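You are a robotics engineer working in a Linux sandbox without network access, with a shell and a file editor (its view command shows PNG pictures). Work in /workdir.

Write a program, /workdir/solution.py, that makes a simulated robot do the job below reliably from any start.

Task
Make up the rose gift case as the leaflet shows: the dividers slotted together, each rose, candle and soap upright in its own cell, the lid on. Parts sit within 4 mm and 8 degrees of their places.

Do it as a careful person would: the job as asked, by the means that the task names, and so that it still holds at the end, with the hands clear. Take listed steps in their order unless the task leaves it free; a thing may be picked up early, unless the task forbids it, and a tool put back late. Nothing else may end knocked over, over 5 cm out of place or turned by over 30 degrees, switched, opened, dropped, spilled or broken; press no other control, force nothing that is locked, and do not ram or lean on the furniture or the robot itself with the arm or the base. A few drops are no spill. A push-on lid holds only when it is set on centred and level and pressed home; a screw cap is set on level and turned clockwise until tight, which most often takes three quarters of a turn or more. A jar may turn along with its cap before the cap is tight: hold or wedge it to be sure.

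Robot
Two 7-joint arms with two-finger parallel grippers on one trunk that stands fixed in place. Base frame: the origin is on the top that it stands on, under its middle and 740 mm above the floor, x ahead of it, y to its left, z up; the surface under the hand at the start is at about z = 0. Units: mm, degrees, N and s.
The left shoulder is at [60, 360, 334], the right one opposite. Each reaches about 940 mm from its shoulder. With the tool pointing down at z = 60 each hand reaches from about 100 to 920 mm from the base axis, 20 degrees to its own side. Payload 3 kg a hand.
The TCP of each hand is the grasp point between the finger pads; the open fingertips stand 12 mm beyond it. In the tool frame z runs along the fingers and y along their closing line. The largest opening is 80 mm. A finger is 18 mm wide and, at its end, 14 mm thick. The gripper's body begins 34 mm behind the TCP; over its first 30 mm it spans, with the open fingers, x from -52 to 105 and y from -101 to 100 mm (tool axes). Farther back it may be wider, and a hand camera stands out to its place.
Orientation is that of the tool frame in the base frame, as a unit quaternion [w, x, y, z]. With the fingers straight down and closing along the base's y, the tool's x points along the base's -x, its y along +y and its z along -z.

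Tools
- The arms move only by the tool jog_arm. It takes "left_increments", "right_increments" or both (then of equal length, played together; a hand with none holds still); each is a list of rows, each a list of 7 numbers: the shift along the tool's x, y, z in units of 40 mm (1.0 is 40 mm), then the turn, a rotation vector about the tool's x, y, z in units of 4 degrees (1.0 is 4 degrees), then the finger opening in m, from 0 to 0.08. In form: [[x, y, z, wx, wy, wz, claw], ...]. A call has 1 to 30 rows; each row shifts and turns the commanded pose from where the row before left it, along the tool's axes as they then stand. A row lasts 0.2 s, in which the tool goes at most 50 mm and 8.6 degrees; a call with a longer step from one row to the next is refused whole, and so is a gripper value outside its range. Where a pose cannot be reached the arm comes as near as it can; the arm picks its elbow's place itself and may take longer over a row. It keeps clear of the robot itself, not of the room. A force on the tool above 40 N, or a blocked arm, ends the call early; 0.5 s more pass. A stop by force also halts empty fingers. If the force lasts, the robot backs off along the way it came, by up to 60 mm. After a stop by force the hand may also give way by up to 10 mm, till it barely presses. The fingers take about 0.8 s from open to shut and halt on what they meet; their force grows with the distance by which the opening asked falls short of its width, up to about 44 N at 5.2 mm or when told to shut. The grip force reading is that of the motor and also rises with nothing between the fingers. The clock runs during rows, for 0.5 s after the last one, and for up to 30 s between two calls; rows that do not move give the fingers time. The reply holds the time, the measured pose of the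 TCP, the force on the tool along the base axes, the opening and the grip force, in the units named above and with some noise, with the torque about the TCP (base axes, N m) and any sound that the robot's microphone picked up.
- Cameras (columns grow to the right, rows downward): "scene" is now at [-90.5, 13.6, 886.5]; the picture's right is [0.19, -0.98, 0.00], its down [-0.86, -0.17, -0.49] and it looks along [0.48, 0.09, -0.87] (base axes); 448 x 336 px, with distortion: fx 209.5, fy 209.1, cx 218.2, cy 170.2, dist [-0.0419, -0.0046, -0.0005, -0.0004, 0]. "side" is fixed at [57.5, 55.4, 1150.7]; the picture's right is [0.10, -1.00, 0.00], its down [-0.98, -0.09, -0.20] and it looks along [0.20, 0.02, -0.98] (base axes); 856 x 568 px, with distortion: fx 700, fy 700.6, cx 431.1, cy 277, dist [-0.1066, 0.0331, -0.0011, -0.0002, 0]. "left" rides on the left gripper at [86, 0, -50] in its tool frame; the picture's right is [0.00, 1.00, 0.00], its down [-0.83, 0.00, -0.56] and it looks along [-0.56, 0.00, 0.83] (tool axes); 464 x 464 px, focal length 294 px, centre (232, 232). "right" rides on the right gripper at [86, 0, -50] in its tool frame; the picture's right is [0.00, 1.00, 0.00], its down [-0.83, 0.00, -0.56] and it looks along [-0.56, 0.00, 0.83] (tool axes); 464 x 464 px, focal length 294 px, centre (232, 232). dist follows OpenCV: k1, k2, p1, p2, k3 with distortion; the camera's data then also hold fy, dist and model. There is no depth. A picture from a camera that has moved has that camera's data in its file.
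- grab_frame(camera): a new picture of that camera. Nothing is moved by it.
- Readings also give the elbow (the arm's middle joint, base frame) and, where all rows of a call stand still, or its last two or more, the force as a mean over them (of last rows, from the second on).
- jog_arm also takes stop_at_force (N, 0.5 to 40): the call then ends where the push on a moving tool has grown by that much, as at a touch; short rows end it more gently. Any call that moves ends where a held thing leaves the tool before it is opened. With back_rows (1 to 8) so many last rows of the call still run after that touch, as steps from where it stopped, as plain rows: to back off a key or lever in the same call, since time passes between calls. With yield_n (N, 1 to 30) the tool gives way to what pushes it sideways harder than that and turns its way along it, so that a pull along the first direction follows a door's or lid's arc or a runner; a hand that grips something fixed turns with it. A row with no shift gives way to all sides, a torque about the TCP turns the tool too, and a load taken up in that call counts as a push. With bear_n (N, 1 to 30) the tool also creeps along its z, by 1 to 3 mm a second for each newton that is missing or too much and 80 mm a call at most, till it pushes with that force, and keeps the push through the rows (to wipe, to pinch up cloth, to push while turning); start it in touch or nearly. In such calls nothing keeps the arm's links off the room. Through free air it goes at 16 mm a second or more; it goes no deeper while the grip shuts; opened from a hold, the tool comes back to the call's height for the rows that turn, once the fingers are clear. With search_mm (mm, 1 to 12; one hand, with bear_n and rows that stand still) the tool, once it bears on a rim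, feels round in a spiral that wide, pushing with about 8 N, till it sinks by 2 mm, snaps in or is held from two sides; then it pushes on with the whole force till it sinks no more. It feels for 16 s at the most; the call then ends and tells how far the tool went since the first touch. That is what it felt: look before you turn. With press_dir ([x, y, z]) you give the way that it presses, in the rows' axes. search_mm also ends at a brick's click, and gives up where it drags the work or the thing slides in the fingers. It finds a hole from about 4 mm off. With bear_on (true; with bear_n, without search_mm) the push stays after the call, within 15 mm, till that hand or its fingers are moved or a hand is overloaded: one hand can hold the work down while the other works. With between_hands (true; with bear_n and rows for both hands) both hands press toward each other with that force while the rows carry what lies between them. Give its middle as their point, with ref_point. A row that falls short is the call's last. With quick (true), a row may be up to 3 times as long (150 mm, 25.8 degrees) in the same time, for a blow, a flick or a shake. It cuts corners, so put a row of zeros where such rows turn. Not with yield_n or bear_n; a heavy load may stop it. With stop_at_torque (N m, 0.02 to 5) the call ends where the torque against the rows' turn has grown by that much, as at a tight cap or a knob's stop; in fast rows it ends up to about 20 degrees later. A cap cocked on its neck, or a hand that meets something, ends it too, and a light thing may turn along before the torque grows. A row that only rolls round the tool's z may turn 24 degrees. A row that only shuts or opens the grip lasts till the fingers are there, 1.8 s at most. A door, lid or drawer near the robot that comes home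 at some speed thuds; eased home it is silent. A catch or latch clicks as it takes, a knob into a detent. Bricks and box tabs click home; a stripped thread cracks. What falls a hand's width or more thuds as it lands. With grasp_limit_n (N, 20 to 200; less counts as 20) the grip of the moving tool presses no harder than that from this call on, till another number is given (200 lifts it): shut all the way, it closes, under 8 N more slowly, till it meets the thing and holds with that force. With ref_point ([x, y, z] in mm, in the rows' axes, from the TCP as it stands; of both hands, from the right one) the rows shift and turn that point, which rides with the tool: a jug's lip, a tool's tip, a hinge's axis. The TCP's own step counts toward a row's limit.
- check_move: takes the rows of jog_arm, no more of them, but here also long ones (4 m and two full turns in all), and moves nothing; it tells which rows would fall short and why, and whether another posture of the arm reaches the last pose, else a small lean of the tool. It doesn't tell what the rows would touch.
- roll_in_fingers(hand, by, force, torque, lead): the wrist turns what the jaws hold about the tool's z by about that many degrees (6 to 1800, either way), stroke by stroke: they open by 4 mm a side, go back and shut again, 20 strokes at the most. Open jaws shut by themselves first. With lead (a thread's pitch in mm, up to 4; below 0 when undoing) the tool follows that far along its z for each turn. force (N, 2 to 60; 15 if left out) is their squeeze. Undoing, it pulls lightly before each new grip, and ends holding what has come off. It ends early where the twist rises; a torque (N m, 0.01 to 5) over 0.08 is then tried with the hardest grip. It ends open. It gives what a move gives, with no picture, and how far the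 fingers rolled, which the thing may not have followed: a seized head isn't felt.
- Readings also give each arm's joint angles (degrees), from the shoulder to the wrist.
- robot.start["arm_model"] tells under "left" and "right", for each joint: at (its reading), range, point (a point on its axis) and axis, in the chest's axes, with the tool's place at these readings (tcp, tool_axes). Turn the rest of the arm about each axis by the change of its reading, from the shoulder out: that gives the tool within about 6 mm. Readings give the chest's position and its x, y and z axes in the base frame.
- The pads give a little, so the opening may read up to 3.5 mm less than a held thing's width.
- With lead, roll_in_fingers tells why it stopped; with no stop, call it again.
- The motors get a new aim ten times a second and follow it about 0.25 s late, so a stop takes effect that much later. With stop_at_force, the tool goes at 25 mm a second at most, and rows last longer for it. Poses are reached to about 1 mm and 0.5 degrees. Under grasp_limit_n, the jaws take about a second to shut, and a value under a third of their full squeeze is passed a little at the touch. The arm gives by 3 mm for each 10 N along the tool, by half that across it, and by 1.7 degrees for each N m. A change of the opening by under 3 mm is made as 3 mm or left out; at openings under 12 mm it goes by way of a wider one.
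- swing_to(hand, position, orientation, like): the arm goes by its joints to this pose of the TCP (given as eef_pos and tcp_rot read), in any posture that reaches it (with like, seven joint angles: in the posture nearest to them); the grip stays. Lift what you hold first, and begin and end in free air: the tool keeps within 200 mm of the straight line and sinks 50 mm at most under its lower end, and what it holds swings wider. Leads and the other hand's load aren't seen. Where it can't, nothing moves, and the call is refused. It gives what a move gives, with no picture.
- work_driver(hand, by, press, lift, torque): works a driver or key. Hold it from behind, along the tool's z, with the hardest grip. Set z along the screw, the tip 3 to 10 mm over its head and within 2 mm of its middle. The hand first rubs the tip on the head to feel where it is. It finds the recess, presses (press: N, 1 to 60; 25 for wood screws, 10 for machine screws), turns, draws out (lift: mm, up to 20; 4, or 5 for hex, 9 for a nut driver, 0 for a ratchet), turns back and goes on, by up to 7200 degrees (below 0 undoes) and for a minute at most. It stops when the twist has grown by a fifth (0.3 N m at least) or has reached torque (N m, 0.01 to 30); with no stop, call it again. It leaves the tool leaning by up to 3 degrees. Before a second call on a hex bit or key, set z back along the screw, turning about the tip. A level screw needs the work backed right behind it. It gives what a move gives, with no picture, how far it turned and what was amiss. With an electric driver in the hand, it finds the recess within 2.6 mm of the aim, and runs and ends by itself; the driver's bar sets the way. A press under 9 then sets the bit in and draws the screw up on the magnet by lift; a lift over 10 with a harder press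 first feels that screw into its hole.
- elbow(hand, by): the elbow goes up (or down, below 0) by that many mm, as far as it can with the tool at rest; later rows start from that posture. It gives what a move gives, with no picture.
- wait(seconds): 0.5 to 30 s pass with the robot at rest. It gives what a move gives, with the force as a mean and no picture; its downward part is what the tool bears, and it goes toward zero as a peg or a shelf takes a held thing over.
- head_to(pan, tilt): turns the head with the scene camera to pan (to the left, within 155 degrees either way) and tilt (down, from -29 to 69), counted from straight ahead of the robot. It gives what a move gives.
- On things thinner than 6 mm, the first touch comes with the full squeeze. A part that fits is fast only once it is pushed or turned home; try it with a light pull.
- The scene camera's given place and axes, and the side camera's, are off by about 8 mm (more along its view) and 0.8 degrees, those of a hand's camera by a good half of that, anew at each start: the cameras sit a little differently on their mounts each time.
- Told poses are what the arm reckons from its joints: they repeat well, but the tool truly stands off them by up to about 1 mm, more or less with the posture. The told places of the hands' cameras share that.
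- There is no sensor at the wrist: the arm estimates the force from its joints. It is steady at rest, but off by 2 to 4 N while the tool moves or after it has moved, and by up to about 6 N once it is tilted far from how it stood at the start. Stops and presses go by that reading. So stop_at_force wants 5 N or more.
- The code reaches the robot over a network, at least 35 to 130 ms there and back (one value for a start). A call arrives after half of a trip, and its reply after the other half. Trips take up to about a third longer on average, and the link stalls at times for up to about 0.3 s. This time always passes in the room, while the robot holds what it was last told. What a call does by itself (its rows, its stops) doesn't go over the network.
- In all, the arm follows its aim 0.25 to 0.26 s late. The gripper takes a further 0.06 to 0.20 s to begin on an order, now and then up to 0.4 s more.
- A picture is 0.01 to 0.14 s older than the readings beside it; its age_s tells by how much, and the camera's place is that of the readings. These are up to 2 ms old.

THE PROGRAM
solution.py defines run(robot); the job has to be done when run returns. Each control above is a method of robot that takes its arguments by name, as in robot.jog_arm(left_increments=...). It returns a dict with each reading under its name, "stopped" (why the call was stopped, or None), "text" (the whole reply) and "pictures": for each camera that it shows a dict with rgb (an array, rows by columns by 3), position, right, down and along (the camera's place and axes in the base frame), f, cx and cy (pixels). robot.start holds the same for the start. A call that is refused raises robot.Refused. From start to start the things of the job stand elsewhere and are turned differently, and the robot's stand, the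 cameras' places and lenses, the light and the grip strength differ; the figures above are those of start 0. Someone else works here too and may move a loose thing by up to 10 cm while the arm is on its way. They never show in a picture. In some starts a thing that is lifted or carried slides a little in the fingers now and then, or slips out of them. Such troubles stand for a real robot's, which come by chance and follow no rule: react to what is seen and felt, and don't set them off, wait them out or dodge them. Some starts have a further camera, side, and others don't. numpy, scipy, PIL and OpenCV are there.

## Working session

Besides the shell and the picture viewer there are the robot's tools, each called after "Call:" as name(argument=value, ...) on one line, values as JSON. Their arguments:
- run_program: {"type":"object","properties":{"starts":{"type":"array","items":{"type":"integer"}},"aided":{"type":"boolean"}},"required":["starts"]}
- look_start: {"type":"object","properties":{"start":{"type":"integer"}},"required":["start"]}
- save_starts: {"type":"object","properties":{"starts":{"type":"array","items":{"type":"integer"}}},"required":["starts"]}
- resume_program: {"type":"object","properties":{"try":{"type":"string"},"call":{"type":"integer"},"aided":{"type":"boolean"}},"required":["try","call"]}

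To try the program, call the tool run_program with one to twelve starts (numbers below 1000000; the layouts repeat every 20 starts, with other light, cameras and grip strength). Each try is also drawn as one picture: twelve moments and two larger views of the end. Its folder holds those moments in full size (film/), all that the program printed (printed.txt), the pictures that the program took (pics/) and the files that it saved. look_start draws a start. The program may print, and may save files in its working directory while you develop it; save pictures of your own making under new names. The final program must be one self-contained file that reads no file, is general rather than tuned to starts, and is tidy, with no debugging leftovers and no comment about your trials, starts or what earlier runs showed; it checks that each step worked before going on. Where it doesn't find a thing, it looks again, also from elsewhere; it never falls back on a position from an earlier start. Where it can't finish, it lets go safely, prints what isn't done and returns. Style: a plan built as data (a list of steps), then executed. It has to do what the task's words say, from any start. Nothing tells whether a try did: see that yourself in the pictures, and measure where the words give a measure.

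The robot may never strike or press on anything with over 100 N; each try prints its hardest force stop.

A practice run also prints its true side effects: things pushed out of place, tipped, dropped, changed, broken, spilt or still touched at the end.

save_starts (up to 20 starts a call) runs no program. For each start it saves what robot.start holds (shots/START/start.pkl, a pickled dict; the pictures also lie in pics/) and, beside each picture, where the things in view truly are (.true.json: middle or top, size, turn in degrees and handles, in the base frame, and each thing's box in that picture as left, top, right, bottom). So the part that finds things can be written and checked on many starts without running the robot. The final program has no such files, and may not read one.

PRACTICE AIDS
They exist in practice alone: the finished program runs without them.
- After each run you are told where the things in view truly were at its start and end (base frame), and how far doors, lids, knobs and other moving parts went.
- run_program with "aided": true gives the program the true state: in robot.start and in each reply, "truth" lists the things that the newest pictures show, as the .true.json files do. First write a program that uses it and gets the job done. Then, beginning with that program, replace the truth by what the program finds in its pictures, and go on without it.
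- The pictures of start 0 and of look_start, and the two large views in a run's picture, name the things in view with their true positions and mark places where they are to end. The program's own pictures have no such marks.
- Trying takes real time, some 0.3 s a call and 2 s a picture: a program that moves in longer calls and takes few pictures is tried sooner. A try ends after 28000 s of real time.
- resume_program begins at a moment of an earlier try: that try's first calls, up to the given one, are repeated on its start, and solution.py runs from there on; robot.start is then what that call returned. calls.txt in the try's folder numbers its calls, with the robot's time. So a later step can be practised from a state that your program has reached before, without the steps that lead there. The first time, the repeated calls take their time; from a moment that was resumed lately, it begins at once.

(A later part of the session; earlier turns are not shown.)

```bash
cd /workdir && cat src/e_scene.py
```

```text
# ---------------------------------------------------------------- what is known of the table

FEET = [np.vstack([circle_points(radius, z, 12) for z in (0, 330)]) + (x, y, 0)
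        for x, y, radius in ((35, 360, 110), (35, -360, 110), (0, 0, 70))]


def at_rest(frame):
    """A round part's frame, set straight on the ground if it nearly is."""
    if tilt_of(frame) > 11:
        return frame
    x, y, z = carry(frame, (WAIST + 5) * UP)
    return pose([x, y, ground_near(z - WAIST - 5)])


class Scene:
    """The things on the table as they were last seen, and the looks that keep them up to date."""

    def __init__(self):
        self.things = []
        self.room = np.array([(-400.0, -640.0, 0.0), (690.0, 640.0, 2000.0)])
        self.chart = Chart(5.0)
        self.mat = np.zeros(self.chart.places.shape[:2], np.float32)
        self.wood = self.mat.copy()
        self.views = []  # the last pictures of loose things
        self.last_seen = {}  # for each kind, where a thing of it last went missing

    def all(self, *kinds):
        return [thing for thing in self.things if thing.kind in kinds]

    def one(self, kind):
        return next(iter(self.all(kind)), None)

    def loose(self, *kinds):
        return [thing for thing in self.all(*kinds) if thing.step is None]

    def fallen(self):
        return [thing for thing in self.things if thing.fallen]

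    def forget(self, thing):
        """Notes that a thing is no longer where it was."""
        self.things = [other for other in self.things if other is not thing]
        self.last_seen[thing.kind] = thing.middle() * (1, 1, 0)

    def put(self, kind, frame):
        """Notes where the only thing of a kind is; what stands in the case goes along with it."""
        thing = self.one(kind)
        if thing is None:
            self.things.append(Thing(kind, frame))
            return
        if frame[:3, 0] @ thing.frame[:3, 0] < 0:
            frame = frame @ pose(rot=turn(2, 180))
        if kind == 'case':
            for each in [other for other in self.things if other is not thing and self.in_case(other.middle())]:
                each.frame = frame @ inverse(thing.frame) @ each.frame
        thing.frame = frame

    def in_case(self, point):
        """Whether a point is in the case or over it."""
        return (np.abs(carry(inverse(self.one('case').frame), point)[:2]) < CASE_FOOT).all()

    def clutter(self, *without):
        """Everything but some things; while the table is unknown, all the room that things may take up."""
        points = [thing.points() for thing in self.things if thing not in without]
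        points.append(np.insert(self.chart.places[::2, ::2][self.mat[::2, ::2] > 0.5], 2, MAT_TOP, axis=1))
        if not self.one('leaflet'):
            points += [surface_points('leaflet') + (480, y, 0) for y in (-200, 200)]
        if not self.one('case') or not self.wood.any():
            points.append(sheet_points((220, 700), KNOB_TOP + MAT_TOP, 25) + (400, 0, 0))
        return Clutter(np.vstack(points), self.room)

    def solids(self, *kinds):
        return [solid for thing in self.all(*kinds) for solid in thing.solids()]

    def screens(self, kind):
        """The solids that may hide a round part or be mistaken for it; the case's floor can shine like a pale one."""
        if 'white' in BODY_TINTS[kind]:
            return [self.one('case').points()] + self.solids('lid', 'leaflet') + FEET
        return self.solids('case', 'leaflet') + [thing.points() for thing in self.all(*DIVIDERS) if thing.step]

    def free_places(self, thing, away_from):
        """Level poses for a thing with room around them, and more toward some points; and how much room each has."""
        chart = self.chart

        def gaps_to(points):
            return cKDTree(points[points[:, 2] < 120, :2]).query(chart.places, distance_upper_bound=150)[0]

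        gaps = gaps_to(np.vstack([other.points() for other in self.things if other is not thing] + FEET))
        free = (gaps > 28) & (gaps_to(away_from) > 40) & (np.abs(chart.places[..., 1]) < self.room[1, 1] - 60)
        usable = (chart.places[..., 0] > 270) & (chart.places[..., 0] < self.room[1, 0] - 160)
        usable &= (np.indices(usable.shape) % 5 == 0).all(0)
        frames, rooms = [], []
        for yaw in [0] if thing.kind in PROFILES else yaw_of(thing.frame) + np.array([0, 45, 90, 135]):
            foot = sheet_points(surface_points(thing.kind).max(0)[:2].clip(10) + 8, 0, 4) @ turn(2, yaw).T
            on_mat, bare = (chart.mean_over(layer, foot) > 0.97
                            for layer in (self.mat, np.float32(self.wood > 0.5) * (1 - self.mat)))
            fit = usable & (chart.mean_over(np.float32(free), foot) > 0.9999) & (on_mat | bare | (thing.kind == 'lid'))
            frames.append(pose(np.c_[chart.places[fit], MAT_TOP * on_mat[fit]], turn(2, yaw)))
            rooms.append(chart.mean_over(np.float32(gaps.clip(0, 130)), foot)[fit])
        return np.concatenate(frames), np.concatenate(rooms)

    # ---- looks

    def views_of(self, arm, target, offsets, swerves=repeat(0)):
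        """Pictures of a place from some offsets, as far as the arm gets there."""
        clutter = self.clutter()
        views = [arm.go_look(np.add(target, offset), target, clutter, swerve)
                 for offset, swerve in zip(offsets, swerves)]
        return [view for view in views if view]

    def pair_over(self, arm, target, height, apart, yaw=None):
        """Two pictures of a place from above, some way apart across a direction."""
        views, outward = [], turn(2, bearing(np.subtract(target, arm.chain.shoulder)) if yaw is None else yaw)
        offsets = [outward @ (x * apart, y * apart, height) for x, y in ((0, -0.5), (0, 0.5), (0.7, 0), (-0.7, 0))]
        offsets[:2] = sorted(offsets[:2], key=lambda offset: norm(target + offset - arm.tool[:3, 3]))
        while offsets and len(views) < 2:
            views += self.views_of(arm, target, [offsets.pop(0)])
        if len(views) < 2:
            raise Trouble(f'the {arm.name} hand cannot look at {np.round(target)}')
        return views

    def survey(self, arm, height=440):
        """Pictures of an arm's half of the table."""
        return [view for y in (450, 240, 30) for view in self.views_of(arm, (350, arm.side * y, 0), [(30, 0, height)])]

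    def calibrate(self, arm, survey):
        """Finds the case, and by it how the camera truly sits on the hand."""
        arm.cast = colour_cast(survey)
        rough = spot_case(survey)
        for height in (400, 480, 440):
            views = self.views_of(arm, rough[:3, 3] + CASE_TOP * UP,
                                  [(20, 0, 330), (30, 0, 200), (-10, -75, 215), (-75, 0, 165), (-10, 75, 215)],
                                  [0, 0, 90, 0, -90])
            frame, lens, fit = best_fit([fit_lens(views, guess) for guess in both_ways(spot_case(views[:2]))])
            if len(views) > 2 and fit.shares().min() > 0.65:
                arm.lens = lens
                self.put('case', frame)
                for view in survey:
                    view.refresh()
                return
            rough = spot_case(self.survey(arm, height)[1:])
        raise Trouble('the case is not to be seen')

    def track_case(self, views, hidden=()):
        """Updates the case's place by some pictures and aligns them to it; returns whether they show it."""
        frames = [refit_case(view, self.one('case').frame, list(hidden) + self.solids(*PROFILES)) for view in views]
        if any(frame is None for frame in frames):
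            return False
        self.put('case', pose(carry(frames[-1], CASE_TOP * UP) * (1, 1, 0), turn(2, yaw_of(frames[-1]))))
        for view, frame in zip(views, frames):
            view.align(frame, self.one('case').frame)
        return True

    def find_case(self, arm):
        """Looks for the case from above, where it was and farther off."""
        for height in (280, 430):
            views = self.pair_over(arm, self.one('case').frame[:3, 3], height, 110)
            frame, fit = best_fit([fit_level(views, CASE_MARKS, guess, [20, 20, 10], (12, 8, 4, 2, 2))
                                   for guess in both_ways(spot_case(views))])
            if fit.shares().min() > 0.55 and fit.met.sum() > 130:
                self.put('case', frame)
                return
        raise Trouble('the case is not to be seen')

    def inspect(self, arm, spot, height, apart):
        """Pictures of a spot in the case, each aligned by the rim: two some way apart, or one from straight above."""
        for _ in range(2):
            case = self.one('case').frame
            views = [] if apart else self.views_of(arm, carry(case, spot), [height * UP])
            views = views or self.pair_over(arm, carry(case, spot), height, apart or 40, yaw_of(case) + 45)
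            if self.track_case(views):
                return views
            self.find_case(arm)
        raise Trouble('the case does not stay in sight')

    def look_around(self, arm, target, yaw=None):
        """Looks at a place from above, notes what is there, and returns the loose things seen."""
        self.views = self.pair_over(arm, target, 280, 150, yaw)
        self.note_ground(self.views)
        return self.update(self.views)

    def look_closely(self, arm, thing):
        """Measures how a round part lies or leans."""
        self.views = self.views[-1:] + self.pair_over(arm, thing.middle(), 150, 170)
        frame, misfit = fit_round(self.views, thing.kind, thing.middle(), self.screens(thing.kind))
        if misfit > 2.5:
            raise Trouble(f'the {thing.kind} cannot be made out')
        thing.frame = at_rest(frame)

    def look_in_case(self, arm, kind):
        """Looks for a round part that has fallen into the case or onto it."""
        views, case = self.inspect(arm, CASE_TOP * UP, 230, 0), self.one('case')
        ways = turn(2, arm.random.uniform(0, 120) + np.array([0, 120, 240]))
        views += self.views_of(arm, carry(case.frame, CASE_TOP * UP), ways @ (110, 0, 200))
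        alike = [other for other in PROFILES if set(TINTS_OF[other]) & set(TINTS_OF[kind])]
        rating, frame = spot_fallen_round(views, kind, carry(case.frame, sheet_points(CASE_RIM, 0, 8)),
                                          self.solids(*alike))
        LOG('in the case', kind, rating, Thing(kind, frame).middle(), tilt_of(frame))
        if rating > 0.65:
            self.things.append(Thing(kind, frame, fallen=True))

    def look_for_divider(self, arm, kind, spot):
        """Looks around a spot for a divider that may have fallen, and then closely at the likeliest one."""
        hidden, yaw = self.solids(*DIVIDERS, 'leaflet'), arm.random.uniform(0, 90)
        views = self.pair_over(arm, spot, 270, 240, yaw) + self.pair_over(arm, spot, 270, 240, yaw + 90)
        rating, frame = spot_fallen_divider(views, kind, hidden)
        LOG('fallen?', kind, rating, Thing(kind, frame).middle(), tilt_of(frame))
        views += self.pair_over(arm, carry(frame, middle_of(kind)), 170, 220, yaw_of(frame))
        rating, frame = spot_fallen_divider(views, kind, hidden)
        LOG('fallen!', kind, rating, Thing(kind, frame).middle(), tilt_of(frame), frame[2, 0])
        if rating > 0.6:
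            thing = Thing(kind, pose([*frame[:2, 3], ground_near(frame[2, 3])], turn(2, yaw_of(frame))))
            astray = norm(Thing(kind, frame).points() - thing.points()).max() > 4.5
            self.things.append(Thing(kind, frame, fallen=True) if astray or self.in_case(thing.middle()) else thing)

    # ---- what pictures tell

    def confirm(self, thing, view):
        """Refines a thing's place by a close picture; returns whether it still is there."""
        kind, frame, views = thing.kind, thing.frame, self.views + [view]
        if kind in DIVIDERS:
            frame, share, _ = refit_divider(view, kind, frame, [0.1, 4, 2])
            there = share > 0.4
        elif kind == 'lid':
            frame, fit = fit_free(views, 'gold', LID_MARKS, frame, [3, 3, 3, 2, 2, 3], (5, 3, 2))
            LOG('lid', fit.values, fit.shares(), fit.shown.sum(1))
            there = fit.shares()[-1] > 0.3
        else:
            frame, misfit = fit_round(views, kind, thing.middle(), self.screens(kind), frame[:3, 2])
            LOG('round', frame is not None and (frame[:3, 3] - thing.frame[:3, 3], misfit, body_share([view], kind, frame)))
            there = misfit < 2.5 and body_share([view], kind, frame) > 0.4
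            frame = there and at_rest(frame)
        if there:
            thing.frame = frame
        return there

    def measure_placed(self, kind, place, views):
        """The frame of a part that was set at a place in the case, or None if it is not to be seen there."""
        if kind in DIVIDERS:
            return fit_sunk_divider(views, kind, place, self.solids(*PROFILES))
        if kind == 'lid':
            frame, fit = fit_free(views, 'gold', LID_MARKS, place, [6, 6, 10, 6, 6, 4], (12, 8, 4, 3, 2))
            LOG('lid on', (inverse(place) @ frame)[:3, 3], rotation_vector((inverse(place) @ frame)[:3, :3]), fit.shares())
            return frame if fit.shares().min() > 0.4 else None
        return fit_in_cell(views[0], kind, place)

    def note_ground(self, views):
        """Notes where the mats are and where the table top is bare."""
        mat, seen = self.chart.lay(views, lambda view: cv2.medianBlur(view.mask('mat'), 5), MAT_TOP)
        wood, _ = self.chart.lay(views, lambda view: cv2.medianBlur(view.mask('wood'), 5), 0)
        mat = cv2.morphologyEx(np.float32(mat > 0.5), cv2.MORPH_OPEN, np.ones((3, 3), np.uint8))
        mat = cv2.morphologyEx(mat, cv2.MORPH_CLOSE, np.ones((13, 13), np.uint8))
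        self.mat, self.wood = np.where(seen > 0.5, mat, self.mat), np.where(seen > 0.5, wood, self.wood)

    def note_room(self):
        """Lets the arms go as far sideways as the table was seen to reach."""
        wide = np.flatnonzero((self.wood > 0.7).sum(0) > 12)
        ends = self.chart.places[0, wide[[0, -1]], 1]
        self.room[:, 1] = min(ends[0] + 10, self.room[0, 1]), max(ends[1] - 10, self.room[1, 1])

    def note_leaflet(self, views):
        rating, frame = spot_leaflet(views)
        if rating > 0.6:
            self.put('leaflet', frame)

    def update(self, views):
        """Notes the loose things that some pictures show; returns them."""
        return self.note_lid(views) + self.note_dividers(views) + self.note_rounds(views)

    def note_lid(self, views):
        if 'lid' in self.last_seen:
            frame = fit_lid(views, (MAT_TOP, 24, 40), ((0, 0), (9, 0), (-9, 0), (0, 9), (0, -9)))
        else:
            frame = fit_lid(views, (MAT_TOP,), ((0, 0),))
        if frame is None:
            return []
        self.put('lid', frame)
        self.one('lid').fallen = self.in_case(frame[:3, 3]) or carry(frame, corners(LID_SIDES))[:, 2].max() > 16
        return self.all('lid')

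    def note_dividers(self, views):
        if sum(thing.step is not None for thing in self.all(*DIVIDERS)) == 4:
            return []
        found = []
        for rough in spot_edges(views, MAT_TOP, [self.one('case').points()] + self.solids('lid', 'leaflet')):
            if all((np.abs(carry(inverse(other.frame), rough[:3, 3])[:2]) > (150, 15)).any() for other in found):
                found += filter(None, [measure_divider(views, rough)])
        for thing in self.loose(*DIVIDERS):
            fit = fit_level(views, edge_marks(80), thing.frame, [0.1, 3, 1], (4, 2))[1]
            if fit.shown.mean() > 0.8 and fit.met.sum() < 0.3 * fit.shown.sum():
                self.forget(thing)
        return self.replace(found, DIVIDERS)

    def note_rounds(self, views):
        for thing in self.loose(*PROFILES):
            in_sight = [view for view in views if view.shows(thing.points()).all()]
            if in_sight and body_share(in_sight, thing.kind, thing.frame) < 0.15:
                self.forget(thing)
        found = []
        for tint in ('red rose', 'soap', 'white rose'):
            hidden = self.screens(tint)
            for middle in spot_rounds(views, tint, hidden, self.room):
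                kind = pale_kind(views, middle, hidden) if tint == 'white rose' else tint
                known = [thing for thing in self.all(*PROFILES) if norm((thing.middle() - middle)[:2]) < 22]
                in_sight = [view for view in views if view.shows(middle)[0]]
                if self.in_case(middle) or len(in_sight) < 1 + bool(known):
                    continue
                frame, misfit = fit_round(in_sight, kind, middle, hidden)
                if misfit < 2.5 and body_share(in_sight, kind, frame) > 0.25 and not self.in_case(frame[:3, 3]):
                    found.append(Thing(kind, at_rest(frame)))
        return self.replace(found, PROFILES)

    def replace(self, found, kinds):
        """Notes some loose things in place of those of some kinds that were thought to be there."""
        for thing in found:
            for other in self.loose(*kinds):
                if norm(other.middle() - thing.middle()) < 25:
                    self.things.remove(other)
            self.things.append(thing)
        return [thing for thing in found if thing in self.things]
```

```bash
cd /workdir && sed -n 1,340p src/f_job.py
```

```text
# ---------------------------------------------------------------- the plan

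@dataclass(frozen=True)
class Step:
    """One part and its place in the case, in cells from the middle."""
    kind: str
    cell: tuple = (0, 0)

    def __str__(self):
        return self.kind if self.kind == 'lid' else f'{self.kind} at {self.cell}'

    def frame(self, case):
        z = LID_SEAT if self.kind == 'lid' else CASE_FLOOR
        return case.frame @ pose([*CELL * self.cell, z], turn(2, 90 * (self.kind == 'short divider')))


LID_SEAT = 12.0
PLAN = [
    Step('long divider', (0, 0.5)), Step('long divider', (0, -0.5)),
    Step('short divider', (0.5, 0)), Step('short divider', (-0.5, 0)),
    Step('candle', (1, 0)), Step('candle', (-1, 0)),
    Step('soap', (0, 1)), Step('soap', (0, -1)),
    Step('white rose', (0, 0)),
    Step('red rose', (1, 1)), Step('red rose', (1, -1)), Step('red rose', (-1, 1)), Step('red rose', (-1, -1)),
    Step('lid'),
]
TRIES_A_STEP = 20


# ---------------------------------------------------------------- ways to hold the parts

@dataclass(frozen=True)
class Handling:
    opening: float  # of the fingers on their way to the part
    force: float  # of the grip
    widths: tuple  # between which the fingers stand when they hold it
    slack: float = 0.0  # by how much it may be measured off its place


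HANDLING = {**dict.fromkeys(DIVIDERS, Handling(12, 200, (0.8, 4.5), 3.2)),
            **dict.fromkeys(PROFILES, Handling(53, 20, (26, 46), 2.5)),
            'soap': Handling(56, 20, (26, 46), 2.5), 'lid': Handling(44, 200, (15, 25), 4.5),
            'fallen divider': Handling(20, 200, (0.8, 4.5)), 'flat divider': Handling(38, 20, (21, 28))}
ROUND_GRIP = CASE_TOP + 1.5 + FINGERTIP - CASE_FLOOR  # the height of the grip at which the fingers clear the dividers
APPROACH = 60.0  # how far over its place a part is carried, or the hand looks before it picks
CLEAR = 42.0  # how far over its place a part still touches nothing


def is_lying(thing):
    return thing.kind in PROFILES and tilt_of(thing.frame) > 35


def is_flat(thing):
    return thing.kind in DIVIDERS and abs(thing.frame[2, 1]) > 0.82


def handling_of(thing):
    if thing.fallen and thing.kind in DIVIDERS:
        return HANDLING['flat divider' if is_flat(thing) else 'fallen divider']
    return HANDLING[thing.kind]


def over(tool):
    """The way straight down to a pose."""
    return [shifted(tool, APPROACH * UP), tool]


def toward(tool):
    """The way along the fingers to a pose."""
    return [shifted(tool, -APPROACH * unit(tool[:3, 2] - 0.5 * UP)), tool]


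def fits_between_fingers(thing, hold):
    points = carry(inverse(hold), surface_points(thing.kind))
    return box_gaps(finger_boxes(handling_of(thing).opening), points).min() > 2


def divider_holds(thing):
    """Holds between a divider's slots and above its holders: best deep, near its middle, with an end in sight."""
    offsets = (18, 45, 60, 72) if thing.kind == 'long divider' else (12, 45, 55, 66)
    stands = [(5 * rank, offset, pitch) for (rank, offset), pitch in product(enumerate(offsets), (0, 12, -12, 24))]
    stands += [(25, -offset, pitch) for offset, pitch in product((offsets[0], offsets[-1] + 9), (24, 34, 45, 54))]
    below = np.vstack([surface_points('holder'), sheet_points((100, 7), 4, 7)])
    for (cost, offset, pitch), depth, flip in product(stands, (19, 14, 10), (0, 180)):
        height = DIVIDER_HEIGHT - depth + FINGERTIP * np.cos(np.radians(pitch))
        hold = pose(rot=turn(2, flip)) @ pose((-offset, 0, height), pointing_down(0, pitch))
        if box_gaps(finger_boxes(0), carry(inverse(hold), below)).min() > 1:
            yield 1.5 * depth - cost - 0.4 * abs(pitch), hold


def fallen_divider_holds(thing):
    """Holds on a divider by its edges if it lies flat, else by its faces; the fingers may come askew to it."""
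    roll = bearing((thing.frame[2, 2], -thing.frame[2, 1]))
    if is_flat(thing):
        side, near, depths = 90 * np.sign(roll), DIVIDER_THICKNESS / 2, (-2,)
    else:
        side, near, depths = 180 * round(roll / 180), DIVIDER_HEIGHT / 2, (16, 10)
    for offset, flip, share, depth in product(range(-72, 73, 12), (0, 180), (0, 0.5, 1), depths):
        askew = share * (roll - side)
        hold = (pose(middle_of(thing.kind), turn(0, side)) @ pose((near - depth / 2) * UP, turn(0, askew) @ turn(2, flip))
                @ pose((-offset, 0, FINGERTIP - depth / 2), pointing_down(0)))
        if fits_between_fingers(thing, hold):
            yield 1.5 * depth - 0.7 * abs(askew) - 0.15 * abs(offset - 58), hold


def upright_holds(thing):
    """Holds on a round part from its top."""
    for roll, pitch in product(range(0, 360, 15), (0, 10, -10)):
        yield -abs(pitch), pose((ROUND_GRIP + 0.15 * abs(pitch)) * UP, pointing_down(roll, pitch))


def lying_holds(thing):
    """Holds on a lying round part with the fingers level, leaning toward its top; shallow ones as a last resort."""
    upward = thing.frame[2, :3]
    for pitch, flip, rise in product(range(-70, 75, 5), (0, 180), (0, 10, 17)):
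        hold = pose(28 * UP + rise * upward, pointing_down(bearing(-upward) + flip, pitch))
        if (thing.frame @ hold)[2, 2] < -0.5:
            yield -0.5 * abs(pitch - 45) - 2 * rise, hold


def overhead_holds(thing):
    """Holds from above on a round part however it lies: best deep and across it, and leaning if it is upside down."""
    middle, axis = thing.middle(), thing.frame[:3, 2]
    rises = (8, 14, np.clip(CASE_FLOOR + ROUND_GRIP - middle[2], 17, 23))
    for roll, pitch, rise in product(range(0, 360, 15), (0, 45, -45) if axis[2] < -0.5 else (0,), rises):
        hold = inverse(thing.frame) @ pose(middle + rise * UP, pointing_down(roll, pitch))
        endwise = abs(hold[2, 1])
        if fits_between_fingers(thing, hold):
            yield 0.3 * abs(pitch) - rise - 60 * endwise * (1.25 - endwise), hold


def lid_holds(thing):
    for roll in range(0, 360, 45):
        yield 0, pose((LID_TOP + 2.5 + FINGERTIP) * UP, pointing_down(roll))


def picks_of(thing):
    if thing.kind in DIVIDERS:
        holds = fallen_divider_holds if thing.fallen else divider_holds
    elif thing.kind == 'lid':
        holds = lid_holds
    elif thing.fallen or tilt_of(thing.frame) > 125:
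        holds = overhead_holds
    else:
        holds = lying_holds if is_lying(thing) else upright_holds
    return [Option(score, toward(thing.frame @ hold), thing, hold) for score, hold in holds(thing)]


def drags_of(thing, clutter):
    """Ways for shut fingers to draw a divider along the ground, scored by the room on the way and at its end."""
    points = thing.points()
    walls = cKDTree(clutter.points[clutter.points[:, 2] > points[:, 2].min() + 4, :2])
    for along, way in product(range(-70, 71, 35), circle_points(1, 0, 12)):
        spot = thing.middle() + along * thing.frame[:3, 0] + 4 * way
        near = norm((points - spot)[:, :2]) < 22
        gaps = np.array([walls.query((points + step * way)[:, :2])[0] for step in (10, 30, 55)])
        score = min(gaps[-1, near].min(), 30) + 4 * min(gaps.min(), 6) - 0.2 * abs(spot[0] + 55 * way[0] - 380)
        for roll in range(0, 360, 90):
            tool = pose((*spot[:2], points[near, 2].max() + FINGERTIP + 3), pointing_down(yaw_of(thing.frame) + roll))
            yield Option(score, over(tool) + [shifted(tool, 55 * way)])


def squared(hold, kind):
    """A hold as it is once the fingers have shut and drawn the part to their middle."""
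    if kind in DIVIDERS:
        closing = hold[:3, 1]
        nearest = np.sign(closing) * (np.arange(3) == np.abs(closing).argmax())
        hold = pose(hold[:3, 3], Rotation.align_vectors([nearest], [closing])[0].as_matrix() @ hold[:3, :3])
    return hold @ pose((0, (middle_of(kind) - hold[:3, 3]) @ hold[:3, 1], 0))


def resting(kind, hold, tilt):
    """The pose over a spot of a held part that stands upright there, lies on its side (90) or is upside down (180)."""
    upward = -hold[:3, 2] if kind in PROFILES else (0, np.copysign(1, -hold[1, 2]))
    frame = about(middle_of(kind), pose(rot=turn(0, tilt) @ turn(2, 90 - bearing(upward))))
    tips = carry(frame @ hold, FINGERTIP * UP)[2] - 5
    return shifted(frame, -min(carry(frame, surface_points(kind))[:, 2].min(), tips) * UP)


def offset_from(place, thing):
    """How far the worst point of a thing is from where it belongs."""
    kind = thing.kind
    points = (edge_marks(DIVIDERS[kind])[[0, -1], :3] if kind in DIVIDERS
              else corners(LID_SIDES, LID_TOP) if kind == 'lid' else [(0, 0, 30)])
    return cKDTree(carry(place, points)).query(carry(thing.frame, points))[0].max()


# ---------------------------------------------------------------- doing it

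class Job:
    def __init__(self, robot):
        self.robot = robot
        self.arms = [Arm(robot, name) for name in ('right', 'left')]
        self.scene = Scene()
        self.arm = self.arms[0]  # the one that works; the other one rests
        self.held, self.hold = None, None  # the thing in its hand, and the tool's pose in that thing's frame
        self.done = set()  # the steps whose parts have been seen at their places
        self.dropped = set()  # the kinds of which something has been dropped
        self.failures = 0  # since the last step was done
        self.random = np.random.default_rng(0)

    def jitter(self, size=None):
        """Noise for choices, growing with the failures, so that what fails is not repeated just as it was."""
        return self.random.normal(0, min(self.failures, 4), size)

    # ---- the two arms

    def other(self, arm):
        return self.arms[arm is self.arms[0]]

    def use(self, arm):
        """Makes one arm the working one, with the other out of its way."""
        if arm is not self.arm:
            self.rest(self.other(arm))
            self.arm = arm
        return arm

    def rest(self, arm):
        other, rot = self.other(arm), pointing_down(arm.side * 20)
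        arm.neighbour = other.body()
        try:
            arm.reach_any([Option(0, [pose((x, arm.side * 470, 560), rot)]) for x in (400, 440)], self.scene.clutter())
        finally:
            other.neighbour = arm.body()

    def looker(self, point):
        """The arm that is best placed to look at a point."""
        return self.use(min(self.arms, key=lambda arm: abs(norm((point - arm.chain.shoulder)[:2]) - 470)
                            - 130 * (arm is self.arm) + 30 * self.jitter()))

    # ---- finding things

    def prepare(self):
        scene, surveys = self.scene, []
        for arm in self.arms:
            arm.move(shifted(arm.aim, [min(0, 520 - arm.aim[0, 3]), 0, max(0, 330 - arm.aim[2, 3])]), speed=200)
            self.other(arm).neighbour = arm.body()
        for arm in self.arms[::-1]:
            surveys.append(scene.survey(self.use(arm)))
            scene.calibrate(arm, surveys[-1])
            scene.note_ground(surveys[-1])
        scene.note_room()
        scene.note_leaflet(sum(surveys, []))
        for views in surveys:
            scene.update(views)
        LOG(scene.room[:, 1], [(thing.kind, *thing.middle().round().tolist(), round(tilt_of(thing.frame))) for thing in scene.things])

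    def is_missing(self, kind):
        return len(self.scene.all(kind)) < sum(step.kind == kind for step in PLAN)

    def search(self, kind):
        """Looks for a missing thing: where it last was, in the case, and all over the table; returns if it is found."""
        scene, looks = self.scene, []
        if kind in scene.last_seen:
            spot = scene.last_seen[kind] + 12 * self.jitter(3) * (1, 1, 0)
            looks += [lambda: scene.look_for_divider(self.looker(spot), kind, spot)] * (kind in DIVIDERS)
            looks += [lambda: scene.look_around(self.looker(spot), spot)]
            looks += [lambda: scene.look_in_case(self.looker(scene.one('case').middle()), kind)] * (kind in PROFILES)
        for arm in (self.arm, self.other(self.arm)):
            looks += [lambda arm=arm: scene.update(scene.survey(self.use(arm), self.random.uniform(330, 420)))]
        for look in looks:
            self.tries(f'looking for a {kind}', look)
            if not self.is_missing(kind):
                return True
        return False

    def find(self, kind):
        """The loose things of a kind that are best taken next, where a new look shows them."""
        scene = self.scene

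        def urgency(thing):
            return int(tilt_of(thing.frame) > 11) + is_lying(thing)

        if not scene.loose(kind):
            raise Trouble(f'no {kind} is to be seen')
        first = min(scene.loose(kind), key=lambda thing: urgency(thing) + 0.3 * self.jitter())
        spot = first.middle() + (40 * (kind in DIVIDERS), 0, LID_TOP * (kind == 'lid'))
        seen = scene.look_around(self.looker(spot), spot, yaw_of(first.frame) if kind in DIVIDERS else None)
        things = sorted([thing for thing in seen if thing.kind == kind], key=urgency)
        LOG('found', [(thing.kind, *thing.middle().round().tolist(), round(tilt_of(thing.frame))) for thing in seen])
        if not things:
            scene.forget(first)
            raise Trouble(f'the {kind} is not where it was')
        if kind in PROFILES and (tilt_of(things[0].frame) > 11 or kind in self.dropped):
            scene.look_closely(self.arm, things[0])
            LOG('closely', things[0].middle(), tilt_of(things[0].frame), things[0].frame[:3, 2])
            return things[:1]
        return [thing for thing in things if urgency(thing) == urgency(things[0])]

    # ---- picking up

    def choose(self, things, places, without=()):
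        """Pairs of an arm and a pick from which one of `places(arm, hold)` can be reached, the best first."""
        scene, fitting, ranked = self.scene, [], []
        for thing in things:
            picks = [replace(pick, score=pick.score + 2 * self.jitter()) for pick in picks_of(thing)]
            fitting += scene.clutter(thing, *without).let_through(picks, handling_of(thing).opening,
                                                                  0.5 if thing.fallen or thing.step else 2.0)
        clutter = scene.clutter(*without)
        for arm in self.arms:
            fitting.sort(key=lambda pick: 0.06 * abs(arm.swerve(pick.way[1])) - pick.score)
            enough, liking = len(ranked) + 3, 6 * (arm is self.arm) + 4 * self.jitter()
            for pick in arm.rank(fitting, clutter, count=20):
                onward = arm.rank_onward(pick.posture, places(arm, pick.hold), clutter)
                if onward:
                    ranked.append((pick.score + 0.5 * onward[0].score + liking, arm, pick))
                if len(ranked) == enough:
                    break
        LOG('choose', len(fitting), [(a.name[0], round(s)) for s, a, _ in ranked])
        return [(arm, pick) for _, arm, pick in top_rated(ranked)]

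    def take(self, things, places):
        """Picks one of some things up; returns False if neither hand can get at any of them."""
        for arm, pick in self.choose(things, places):
            thing = pick.thing
            LOG('hold', arm.name, thing.kind, thing.middle(), pick.hold[:3, 3], tilt_of(pick.hold), yaw_of(pick.hold), pick.posture)
            self.use(arm).grip(handling_of(thing).opening)
            if arm.reach(pick.way, self.scene.clutter()):
                there = thing.fallen or thing.step or self.scene.confirm(thing, arm.look())
                self.scene.forget(thing)
                self.done.discard(thing.step)
                if not there:
                    raise Trouble(f'the {thing.kind} is not where it was')
                self.grasp(thing, toward(thing.frame @ pick.hold))
                return True
        return False

    def grasp(self, thing, way):
        """Goes in along a way, shuts the fingers on a thing and lifts it."""
        arm, handling = self.arm, handling_of(thing)
        arm.move(between(*way, 0.35))
        if arm.feel(way[1][:3, 3] - arm.aim[:3, 3], 10, speed=25) > 3:
            arm.move(way[0])
            raise Trouble(f'the fingers met something on their way to the {thing.kind}')
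        if is_flat(thing):
            arm.feel(FINGERTIP * arm.tool[:3, 2], 6, speed=8)
        else:
            arm.settle(way[1], 0.8)
```

```bash
cd /workdir && sed -n 341,700p src/f_job.py
```

```text
        arm.grip(0, grasp_limit_n=handling.force)
        LOG('gripped', arm.width)
        if not self.grips(arm, thing):
            arm.grip(handling.opening)
            arm.move(way[0])
            raise Trouble(f'the fingers did not shut on the {thing.kind}')
        if thing.kind in DIVIDERS and not thing.fallen:
            self.scene.things.append(Thing('holder', thing.frame))
        self.note_hold(thing, squared(inverse(thing.frame) @ arm.tool, thing.kind))
        arm.move(shifted(arm.aim, 12 * UP), speed=40)
        arm.move(shifted(arm.aim, 50 * UP))
        self.check_grip()

    @staticmethod
    def grips(arm, thing):
        least, most = handling_of(thing).widths
        return least < arm.width < most

    def check_grip(self):
        if not self.grips(self.arm, self.held):
            raise Lost(f'the {self.held.kind} has slipped out')

    def note_hold(self, thing, hold):
        self.held, self.hold = thing, hold
        self.arm.load = boxes_around(carry(inverse(hold), surface_points(thing.kind))) if thing else NO_BOXES

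    def in_hand(self):
        """The held thing where it now is."""
        return Thing(self.held.kind, self.arm.tool @ inverse(self.hold))

    # ---- putting down

    def places(self, step):
        """A function that gives the ways to set a part, held somehow, at its place in the case."""
        scene = self.scene
        place, clutter = step.frame(scene.one('case')), scene.clutter(*scene.all(*DIVIDERS) * (step.kind in PROFILES))

        def ways(arm, hold):
            spins = (0, 180)
            if step.kind in PROFILES:
                spins = [side * bearing(CELL) + flip - bearing(-hold[:3, 0]) for side in (1, -1) for flip in spins]
            options = [Option(0, over(place @ pose(rot=turn(2, spin)) @ hold), spin=spin) for spin in spins]
            return clutter.let_through(options, HANDLING[step.kind].opening, 0.5)

        return ways

    def spare_places(self, thing, tilts=(0,), away_from=NO_POINTS):
        """As `places`, but for a free spot and for each of some tilts in turn; see `resting`."""
        frames, rooms = self.scene.free_places(thing, away_from)
        spins = pose(rot=turn(2, np.arange(0, 360, 45 if thing.kind in PROFILES else 180)))
        clutter, noise = self.scene.clutter(thing), self.random.normal(0, 2.5, len(frames))
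        nearness = -0.03 * norm(frames[:, :3, 3] - thing.middle())

        def ways(arm, hold):
            options = []
            for tilt in tilts:
                scores = nearness + (0.15 if tilt else 0.03) * rooms - tilt
                comfort = -0.04 * np.abs(norm((frames[:, :3, 3] - arm.chain.shoulder)[:, :2]) - 480)
                held = spins @ resting(thing.kind, hold, tilt) @ hold
                options += [Option(scores[k], over(tool))
                            for k in np.argsort(-scores - comfort - noise)[:20] for tool in frames[k] @ held]
            return clutter.let_through(options, handling_of(thing).opening + 8, 4)

        return ways

    def carry_to(self, places):
        arm, clutter = self.arm, self.scene.clutter()
        option = arm.reach_any(arm.rank_onward(arm.posture, places(arm, self.hold), clutter, count=6), clutter)
        self.check_grip()
        return option

    def release(self, wider=0.0):
        arm, thing, opening = self.arm, self.in_hand(), handling_of(self.held).opening + wider
        thing.fallen = thing.kind in DIVIDERS and tilt_of(thing.frame) > 30
        self.scene.things.append(thing)
        self.note_hold(None, None)
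        arm.grip(opening)
        arm.move(toward(arm.aim)[0], speed=80)
        return thing

    def put_down(self, places):
        """Sets the held thing down at a free spot."""
        arm, tool = self.arm, self.carry_to(places).way[1]
        LOG('put down at', tool[:3, 3], tilt_of(tool))
        SNAP(arm, 'put down')
        arm.move(shifted(tool, 16 * UP), speed=70)
        left = arm.feel(-46 * UP, 8, speed=12)
        LOG('left', left - 30)
        self.release(wider=8)

    def empty_hand(self):
        if self.held:
            self.put_down(self.spare_places(self.held, (0, *self.tilts_for(self.held))))

    def let_go(self):
        """Lowers the held thing where it is until it rests on something, and opens the hand."""
        if self.held:
            self.arm.feel(-self.arm.tool[2, 3] * UP, 8)
            self.release()

    # ---- clearing up what lies or has fallen

    @staticmethod
    def tilts_for(thing):
        """The ways other than upright that a thing may be put down without being the worse for it."""
        return [tilt for tilt in (90, 180) if tilt < tilt_of(thing.frame) + 55]

    def clear_up(self, things):
        """Brings one of some things a stage nearer to standing upright on a free spot."""
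        first, tilts = things[0], self.tilts_for(things[0])
        if not (self.set_aside(things) or self.turn_over(first) or self.make_room(things)
                or any(self.set_aside([first], [tilt]) for tilt in tilts) or self.make_room([first], tilts)
                or first.kind in DIVIDERS and first.fallen and self.drag(first)):
            if first.fallen:
                self.scene.forget(first)
            raise Trouble(f'neither hand can get at the {first.kind}')

    def set_aside(self, things, tilts=(0,), away_from=NO_POINTS):
        """Sets the first of some things that a hand can get at on a free spot; returns whether it did."""
        for thing in things:
            places = self.spare_places(thing, tilts, away_from)
            if self.take([thing], places):
                self.put_down(places)
                return True
        return False

    def make_room(self, things, tilts=(0,)):
        """Moves what is most in the way of the best pick on a clear table; returns whether it did."""
        others = [thing for thing in self.scene.all('lid', *PROFILES)
                  if thing not in things and (things[0].fallen or not thing.step)]
        for _, pick in self.choose(things, self.spare_places(things[0], tilts), others)[:1]:
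            tool, boxes = pick.way[1], np.vstack([HAND_BOXES, finger_boxes(handling_of(pick.thing).opening)])
            gaps = {thing: box_gaps(boxes, carry(inverse(tool), thing.points())).min() for thing in others}
            return self.set_aside(sorted([thing for thing in others if gaps[thing] < 60], key=gaps.get), (0,),
                                  np.vstack([carry(tool, box_corners(boxes)), pick.thing.points()]))
        return False

    def drag(self, thing):
        """Presses on a divider that the fingers cannot get around and draws it into the open; returns if it did."""
        clutter = self.scene.clutter(thing)
        options = clutter.let_through([replace(option, score=option.score + 2 * self.jitter())
                                       for option in drags_of(thing, clutter)], 0, 1)
        for arm in (self.arm, self.other(self.arm)):
            for option in arm.rank(options, clutter, count=3):
                _, start, end = option.way
                self.use(arm).grip(0)
                if arm.reach(option.way, self.scene.clutter()):
                    self.scene.forget(thing)
                    arm.move(shifted(start, 8 * UP), speed=60)
                    arm.feel(-25 * UP, 6, speed=10)
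                    arm.jog(arm.rows([shifted(arm.aim, (end - start)[:3, 3])], speed=25), bear_n=7)
                    arm.aim = arm.tool
                    arm.move(over(arm.aim)[0])
                    return True
        return False

    def offers(self, arm, hold):
        """The ways to hold a divider out by one end so that the other hand can take the other end from its top."""
        taker, options, clutter = self.other(arm), [], self.scene.clutter()
        outward = hold[0, 3] * np.sign(hold[0, 0])
        grip = pose(rot=turn(2, 180 * (hold[0, 3] < 0))) @ pose((min(outward - 120, -58), 0, 22), pointing_down(0))
        for x, lean, yaw in product((380, 450), (45, 90), (0, 180)) if outward > 44 else ():
            tool = pose((x, 0, 300), turn(0, -taker.side * lean) @ pointing_down(yaw))
            for score, _ in taker.stances([tool @ pose(-APPROACH * UP), tool], clutter)[:1]:
                options.append(Option(score, [tool @ inverse(grip) @ hold], hold=grip))
        return best_first(option for option in options if option.way[0][2, 2] < 0.1)

    def turn_over(self, thing):
        """Stands a divider that is flat or upside down on a free spot, by way of both hands; returns whether it did."""
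        if not (thing.kind in DIVIDERS and tilt_of(thing.frame) > 50 and self.take([thing], self.offers)):
            return False
        giver, taker, grip = self.arm, self.other(self.arm), self.carry_to(self.offers).hold
        offered, upright = self.in_hand(), Thing(thing.kind, pose(thing.middle() * (1, 1, 0)))
        way, clutter = [offered.frame @ grip @ pose(-APPROACH * UP), offered.frame @ grip], self.scene.clutter()
        taker.neighbour = giver.body()
        taker.grip(HANDLING['fallen divider'].opening)
        try:
            taker.reach_any([Option(0, way)], Clutter(np.vstack([clutter.points, offered.points()]), clutter.room))
            taker.move(way[1], speed=25, stop_at_force=8)
            SNAP(taker, 'hand over')
            taker.grip(0, grasp_limit_n=handling_of(upright).force)
            if not self.grips(taker, upright):
                raise Trouble(f'the fingers did not shut on the {thing.kind}')
            self.note_hold(None, None)
            self.arm = taker
            self.note_hold(upright, grip)
        finally:
            idle = self.other(self.arm)
            idle.grip(idle.width + 16)
            idle.move(idle.aim @ pose(-APPROACH * UP), speed=80)
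            self.rest(idle)
        self.empty_hand()
        self.rest(taker)
        return True

    # ---- setting a part in the case

    def measure_hold(self):
        """Takes a picture of the held thing and notes how it sits in the fingers; returns the picture."""
        arm, kind = self.arm, self.held.kind
        view = arm.look()
        if kind not in DIVIDERS:
            return view
        for _ in range(4):
            frame, _, shift = refit_divider(view, kind, self.in_hand().frame, [0.1, 1.5, 0.3])
            if shift is not None and (abs(shift) < 4 or abs(self.hold[0, 3]) < 30):
                self.note_hold(self.held, inverse(frame) @ view.tool)
                return view
            arm.move(shifted(arm.aim, 28 * UP))
            view = arm.look()
        raise Trouble(f'the {kind} does not sit well in the fingers')

    def hover_over(self, step):
        """Brings the held thing over its place and measures both anew; returns the tool's pose at that place."""
        scene, arm = self.scene, self.arm
        for _ in range(3):
            spin = self.carry_to(self.places(step)).spin
            if scene.track_case([self.measure_hold()], [] if step.kind == 'lid' else self.in_hand().solids()):
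                return step.frame(scene.one('case')) @ pose(rot=turn(2, spin)) @ self.hold
            arm.move(shifted(arm.aim, 60 * UP))
            scene.find_case(arm)
        raise Trouble('the case does not stay in sight')

    def set_in(self, step):
        """Lowers the held thing onto its place and lets go of it. A divider that sticks is tried a bit to each side."""
        arm, tool = self.arm, self.hover_over(step)
        for nudge in (0, 1.5, -1.5) if step.kind in DIVIDERS else (0,):
            above = shifted(tool, CLEAR * UP + nudge * self.in_hand().frame[:3, 0])
            arm.move(above, speed=60)
            arm.settle(above)
            arm.feel(-(CLEAR + 4 * (step.kind == 'lid')) * UP, 8, speed=15)
            LOG('lowered', arm.force, arm.tool[:3, 3] - tool[:3, 3])
            self.check_grip()
            if arm.tool[2, 3] - tool[2, 3] < 11:
                self.release().step = step
                return
        raise Trouble(f'the {step.kind} does not go in')

    def placed(self, step):
        return next((thing for thing in self.scene.things if thing.step == step), None)

    def check(self, step):
        """Measures a part that was set in the case; unless it is at its place, it has to come out again."""
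        scene, thing = self.scene, self.placed(step)
        self.done.discard(step)
        spot = [*CELL * step.cell, LID_SEAT + LID_TOP if step.kind == 'lid' else CASE_TOP]
        arm = self.looker(thing.middle()) if self.failures else self.arm
        views = scene.inspect(arm, spot, *((145, 0) if step.kind in PROFILES else (220, 140)))
        place = step.frame(scene.one('case'))
        frame = scene.measure_placed(step.kind, place, views)
        if frame is None:
            scene.forget(thing)
            raise Trouble(f'the {step.kind} is not to be seen at its place')
        thing.frame = frame
        LOG('offset', offset_from(place, thing))
        if offset_from(place, thing) > HANDLING[step.kind].slack:
            thing.step, thing.fallen = None, True
            raise Trouble(f'the {step.kind} is off its place')
        self.done.add(step)

    # ---- the steps

    def attempt(self, step):
        """Works toward a step: does it, or clears away one thing that keeps it from being done."""
        self.empty_hand()
        if self.scene.fallen():
            return self.clear_up(self.scene.fallen()[:1])
        if self.is_missing(step.kind) and self.search(step.kind):
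            return
        if not self.placed(step):
            for earlier in PLAN:
                if step.kind == 'lid' and earlier.kind in PROFILES and self.scene.one('lid'):
                    self.check(earlier)
            things = self.find(step.kind)
            if things[0].fallen or is_lying(things[0]) or not self.take(things, self.places(step)):
                return self.clear_up(things)
            self.set_in(step)
        self.check(step)
        self.failures = 0

    def recover(self, trouble):
        """Notes if the held thing is gone, and takes the hand up out of whatever went wrong."""
        arm = self.arm
        self.failures += 1
        if self.held and (isinstance(trouble, Lost) or not self.grips(arm, self.held)):
            self.dropped.add(self.held.kind)
            self.scene.forget(self.in_hand())
            self.note_hold(None, None)
        if arm.tool[2, 3] < 130:
            arm.move(shifted(arm.aim, min(130 - arm.tool[2, 3], 70) * UP), speed=60)

    def tries(self, what, action, *arguments):
        """Does something and returns whether it went through; if not, says why and backs out of it."""
        try:
            action(*arguments)
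            return True
        except (Trouble, self.robot.Refused) as trouble:
            print(f'{what}: {trouble}')
            LOG('TROUBLE', trouble)
            with suppress(Trouble, self.robot.Refused):
                self.recover(trouble)
            return False

    def to_do(self):
        return [step for step in PLAN if step not in self.done]

    def work(self):
        if not any(self.tries('first look', self.prepare) for _ in range(3)):
            return
        tries = dict.fromkeys(PLAN, 0)
        while self.to_do() and tries[self.to_do()[0]] < TRIES_A_STEP:
            step = self.to_do()[0]
            tries[step] += 1
            LOG('=====', step)
            self.tries(step, self.attempt, step)

    def finish(self):
        """Leaves the hands empty and clear of the work."""
        if not self.tries('putting down', self.empty_hand):
            self.tries('letting go', self.let_go)
        self.tries('going to rest', self.rest, self.arm)


def run(robot):
    job = Job(robot)
    job.work()
    job.finish()
    print('Not done: ' + ', '.join(map(str, job.to_do())) if job.to_do() else 'The gift case is made up.')
```

```bash
cd /workdir && cat lg.sh; tail -60 runs/016_start7/log.txt | cut -c1-230; cat runs/016_start7/printed.txt | tail -40
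```

```text
grep -v -e '##' -e '  pic' runs/$1/log.txt | cut -c1-${2:-170}
  ## 676 jog_a l 1009.4 [426.4 218.8 319.4] [  7  -8  14 127   2  89  -4] 8 F [-0.5 -0.2 -1.9] w 80.0  
  pic 140 search/<lambda>/survey
  ## 680 jog_a l 1012.8 [411.7 -12.9 320. ] [ 21  13  27 103  -3  93   0] 7 F [-2.2  1.7 -0.1] w 80.0  
  pic 141 search/<lambda>/survey
lid [387.3 253.    6.2] 0.5 785 855
  ## 683 swing l 1019.1 [400.6 469.3 559.9] [-13 -33  -3 117  -2  96   4] 0 F [-0.6  1.  -0.4] w 80.0  
  ## 684 swing r 1021.4 [ 442.2 -596.4  200.6] [-23  15  -4 118 -12  84 -11] 0 F [ 0.4 -0.4 -0.8] w 19.8  
  pic 142 attempt/find/look_around/pair_over
  ## 688 jog_a r 1025.2 [ 333.9 -600.7  229.5] [-29 -18 -12 153  -7  55 -26] 5 F [ 0.5  0.5 -1.6] w 19.8  
  pic 143 attempt/find/look_around/pair_over
found [('long divider', 292.0, -590.0, 13.0, 0), ('red rose', 387.0, -390.0, 29.0, 60)]
choose 76 [('r', 69), ('r', 70), ('r', 96)]
hold right long divider [ 292.3 -590.5   13. ] [18.  -0.  23.7] 168.0 -0.0 [-48.1   0.5   3.9 163.8  19.5  25.7  26. ]
  ## 691 jog_a r 1032.0 [ 334.  -600.7  229.5] [-29 -18 -12 153  -7  55 -26] 2 F [ 0.5  0.5 -1.6] w 11.8  
  ## 692 swing r 1034.1 [ 292.2 -581.    83.4] [-41   0  -3 164  20  25  26] 0 F [ 3.6 -0.9  0.2] w 11.8  
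  pic 144 attempt/take
divider [-0.   0.2  0. ] 72 76 None
  ## 696 jog_a r 1036.5 [ 291.8 -577.8   61.7] [-41   5  -2 163  25  22  22] 2 F [-0.3  0.  -0.6] w 11.8  
  ## 697 jog_a r 1038.6 [ 291.5 -572.2   23.5] [-47  14   6 161  31  15  17] 8 F [ 0.7  0.8 -1.1] w 11.8  
  ## 698 jog_a r 1039.4 [ 291.4 -572.1   23.4] [-46  14   6 162  30  14  18] 1 F [ 1.5  0.9 -1.6] w 11.8  
  ## 699 jog_a r 1040.2 [ 291.1 -573.2   24.6] [-47  14   6 161  31  15  17] 1 F [ 2.1  0.9 -0.9] w 11.8  
  ## 700 jog_a r 1041.0 [ 292.6 -571.9   23.5] [-47  14   6 162  31  14  17] 1 F [ 2.2  0.6 -1.6] w 11.8  
  ## 701 jog_a r 1042.2 [ 292.5 -571.9   23.5] [-47  14   6 162  31  14  17] 2 F [ 2.2  0.4 -1.3] w 2.6  
gripped 2.6
  ## 702 jog_a r 1043.2 [ 292.4 -571.8   35.2] [-46  11   5 162  29  16  19] 2 F [ 0.8 -1.3 -0.2] w 2.6  
  ## 703 jog_a r 1044.6 [ 291.9 -571.8   85.2] [-44  -1   2 165  20  25  27] 4 F [ 2.1 -1.7 -1.2] w 2.6  
  ## 705 jog_a r 1050.8 [366.7  18.7  89.6] [ 10  24  38 133 -11  38  49] 26 F [ 0.4 -0.6  0.3] w 2.6  
  pic 145 attempt/set_in/set_in/hover_over/measure_hold
divider [-0.  -0.1 -0.1] 21 23 -0.7
case [-0.1  0.  -0.1  0.1  0.1 -0. ] 0.83
  ## 708 jog_a r 1053.2 [365.5  18.3  71.3] [ 11  26  36 133 -13  36  50] 2 F [ 1.1 -0.5 -1. ] w 2.6  
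  ## 709 jog_a r 1054.0 [368.2  18.5  71.3] [ 11  26  36 133 -13  36  50] 1 F [ 1.8 -0.8 -1. ] w 2.6  
  ## 710 jog_a r 1054.7 [367.2  18.1  71. ] [ 12  26  35 133 -13  35  50] 1 F [ 2.1 -0.2 -0.6] w 2.6  
  ## 711 jog_a r 1055.5 [368.1  18.4  70.9] [ 12  26  35 133 -13  35  50] 1 F [ 2.1  0.4 -0.5] w 2.6  
  ## 712 jog_a r 1057.8 [368.4  19.2  54.2] [ 13  29  33 132 -15  34  51] 15 F [ 2.  -1.  -0.1] w 2.6 stopped in row 9 (right hand): the force on the tool changed by as much as was asked; the commanded pose now lies on the row's l
lowered [ 2.  -1.  -0.1] [ 0.7  1.  25.2]
  ## 713 jog_a r 1058.8 [365.5  16.7  70.9] [ 12  26  35 133 -13  35  50] 2 F [ 0.8 -0.9  0.8] w 2.6  
  ## 714 jog_a r 1059.6 [366.6  17.8  70.9] [ 12  26  35 133 -13  35  50] 1 F [ 0.4 -0.4  1.3] w 2.6  
  ## 715 jog_a r 1060.4 [366.3  18.7  70.9] [ 12  26  35 133 -13  35  50] 1 F [ 1.5 -0.4  0.5] w 2.6  
  ## 716 jog_a r 1061.2 [366.4  17.9  70.9] [ 12  26  35 133 -13  35  50] 1 F [ 2.1 -0.4  1.1] w 2.6  
  ## 717 jog_a r 1063.6 [366.3  18.4  54.2] [ 13  29  33 132 -14  33  51] 15 F [ 0.8 -0.5  1.6] w 2.6 stopped in row 9 (right hand): the force on the tool changed by as much as was asked; the commanded pose now lies on the row's l
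lowered [ 0.8 -0.5  1.6] [-1.4  0.2 25.2]
  ## 718 jog_a r 1064.6 [369.   17.3  70.1] [ 12  26  35 133 -13  35  50] 2 F [ 1.5 -0.4 -1.4] w 2.6  
  ## 719 jog_a r 1065.4 [369.1  18.4  71.1] [ 12  26  35 133 -13  35  50] 1 F [ 1.6 -0.8 -1.5] w 2.6  
  ## 720 jog_a r 1067.7 [370.   18.8  54.3] [ 14  29  33 132 -15  34  51] 15 F [3.6 0.1 1. ] w 2.6 stopped in row 8 (right hand): the force on the tool changed by as much as was asked; the commanded pose now lies on the row's line
lowered [3.6 0.1 1. ] [ 2.3  0.6 25.3]
TROUBLE the long divider does not go in
  ## 721 jog_a r 1069.6 [369.3  19.  123.9] [  9  18  39 133  -6  41  46] 7 F [ 0.7 -1.5 -1.1] w 2.6  
===== long divider at (0, 0.5)
  state 8 call 721 
TROUBLE the right arm finds no way
  ## 722 jog_a r 1070.6 [369.3  18.7 129.8] [  8  17  40 133  -5  42  46] 1 F [ 0.7 -2.5 -0.9] w 2.6  
TROUBLE the right arm finds no way
  ## 723 jog_a r 1071.6 [369.3  18.9 129.8] [  8  17  40 133  -5  42  46] 1 F [ 0.5 -2.5 -1. ] w 2.6  
  ## 724 jog_a r 1076.5 [369.6  19.1  54.1] [ 14  28  32 132 -14  33  50] 30 F [ 2.6 -0.6  1.2] w 2.6 stopped in row 21 (right hand): the force on the tool changed by as much as was asked; the commanded pose now lies on the row's 
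  ## 725 jog_a r 1077.7 [369.5  19.   54. ] [ 14  28  32 132 -14  33  50] 2 F [ 2.5 -0.7 -0.2] w 12.5  
  ## 726 jog_a r 1079.3 [377.7  19.7 113.5] [ 10  20  37 132  -7  41  46] 5 F [ 1.1  0.1 -0.2] w 12.5  
  ## 727 swing r 1081.6 [ 433.4 -445.9  533.3] [-11 -30  -1 118  -2  92   7] 0 F [ 3.  -0.2  0.1] w 12.5  
  ## 728 swing r 1082.5 [ 400.  -470.7  560.1] [-12 -33  -4 117  -2  96   4] 0 F [ 1.9 -0.3  0.3] w 12.5  
cpu 203.67
long divider at (0, 0.5): injected drop
long divider at (0, 0.5): the long divider does not go in
long divider at (0, 0.5): the long divider does not go in
looking for a long divider: the right hand cannot look at [ 734. -663.    5.]
long divider at (0, 0.5): the long divider does not go in
long divider at (0, 0.5): the left hand cannot look at [ 456. -574.   13.]
looking for a long divider: the right hand cannot look at [ 725. -674.   -2.]
long divider at (0, 0.5): the long divider does not go in
long divider at (0, 0.5): the long divider does not go in
long divider at (0, 0.5): the long divider does not go in
long divider at (0, 0.5): the right arm finds no way
putting down: the right arm finds no way
Not done: long divider at (0, 0.5), long divider at (0, -0.5), short divider at (0.5, 0), short divider at (-0.5, 0)
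```

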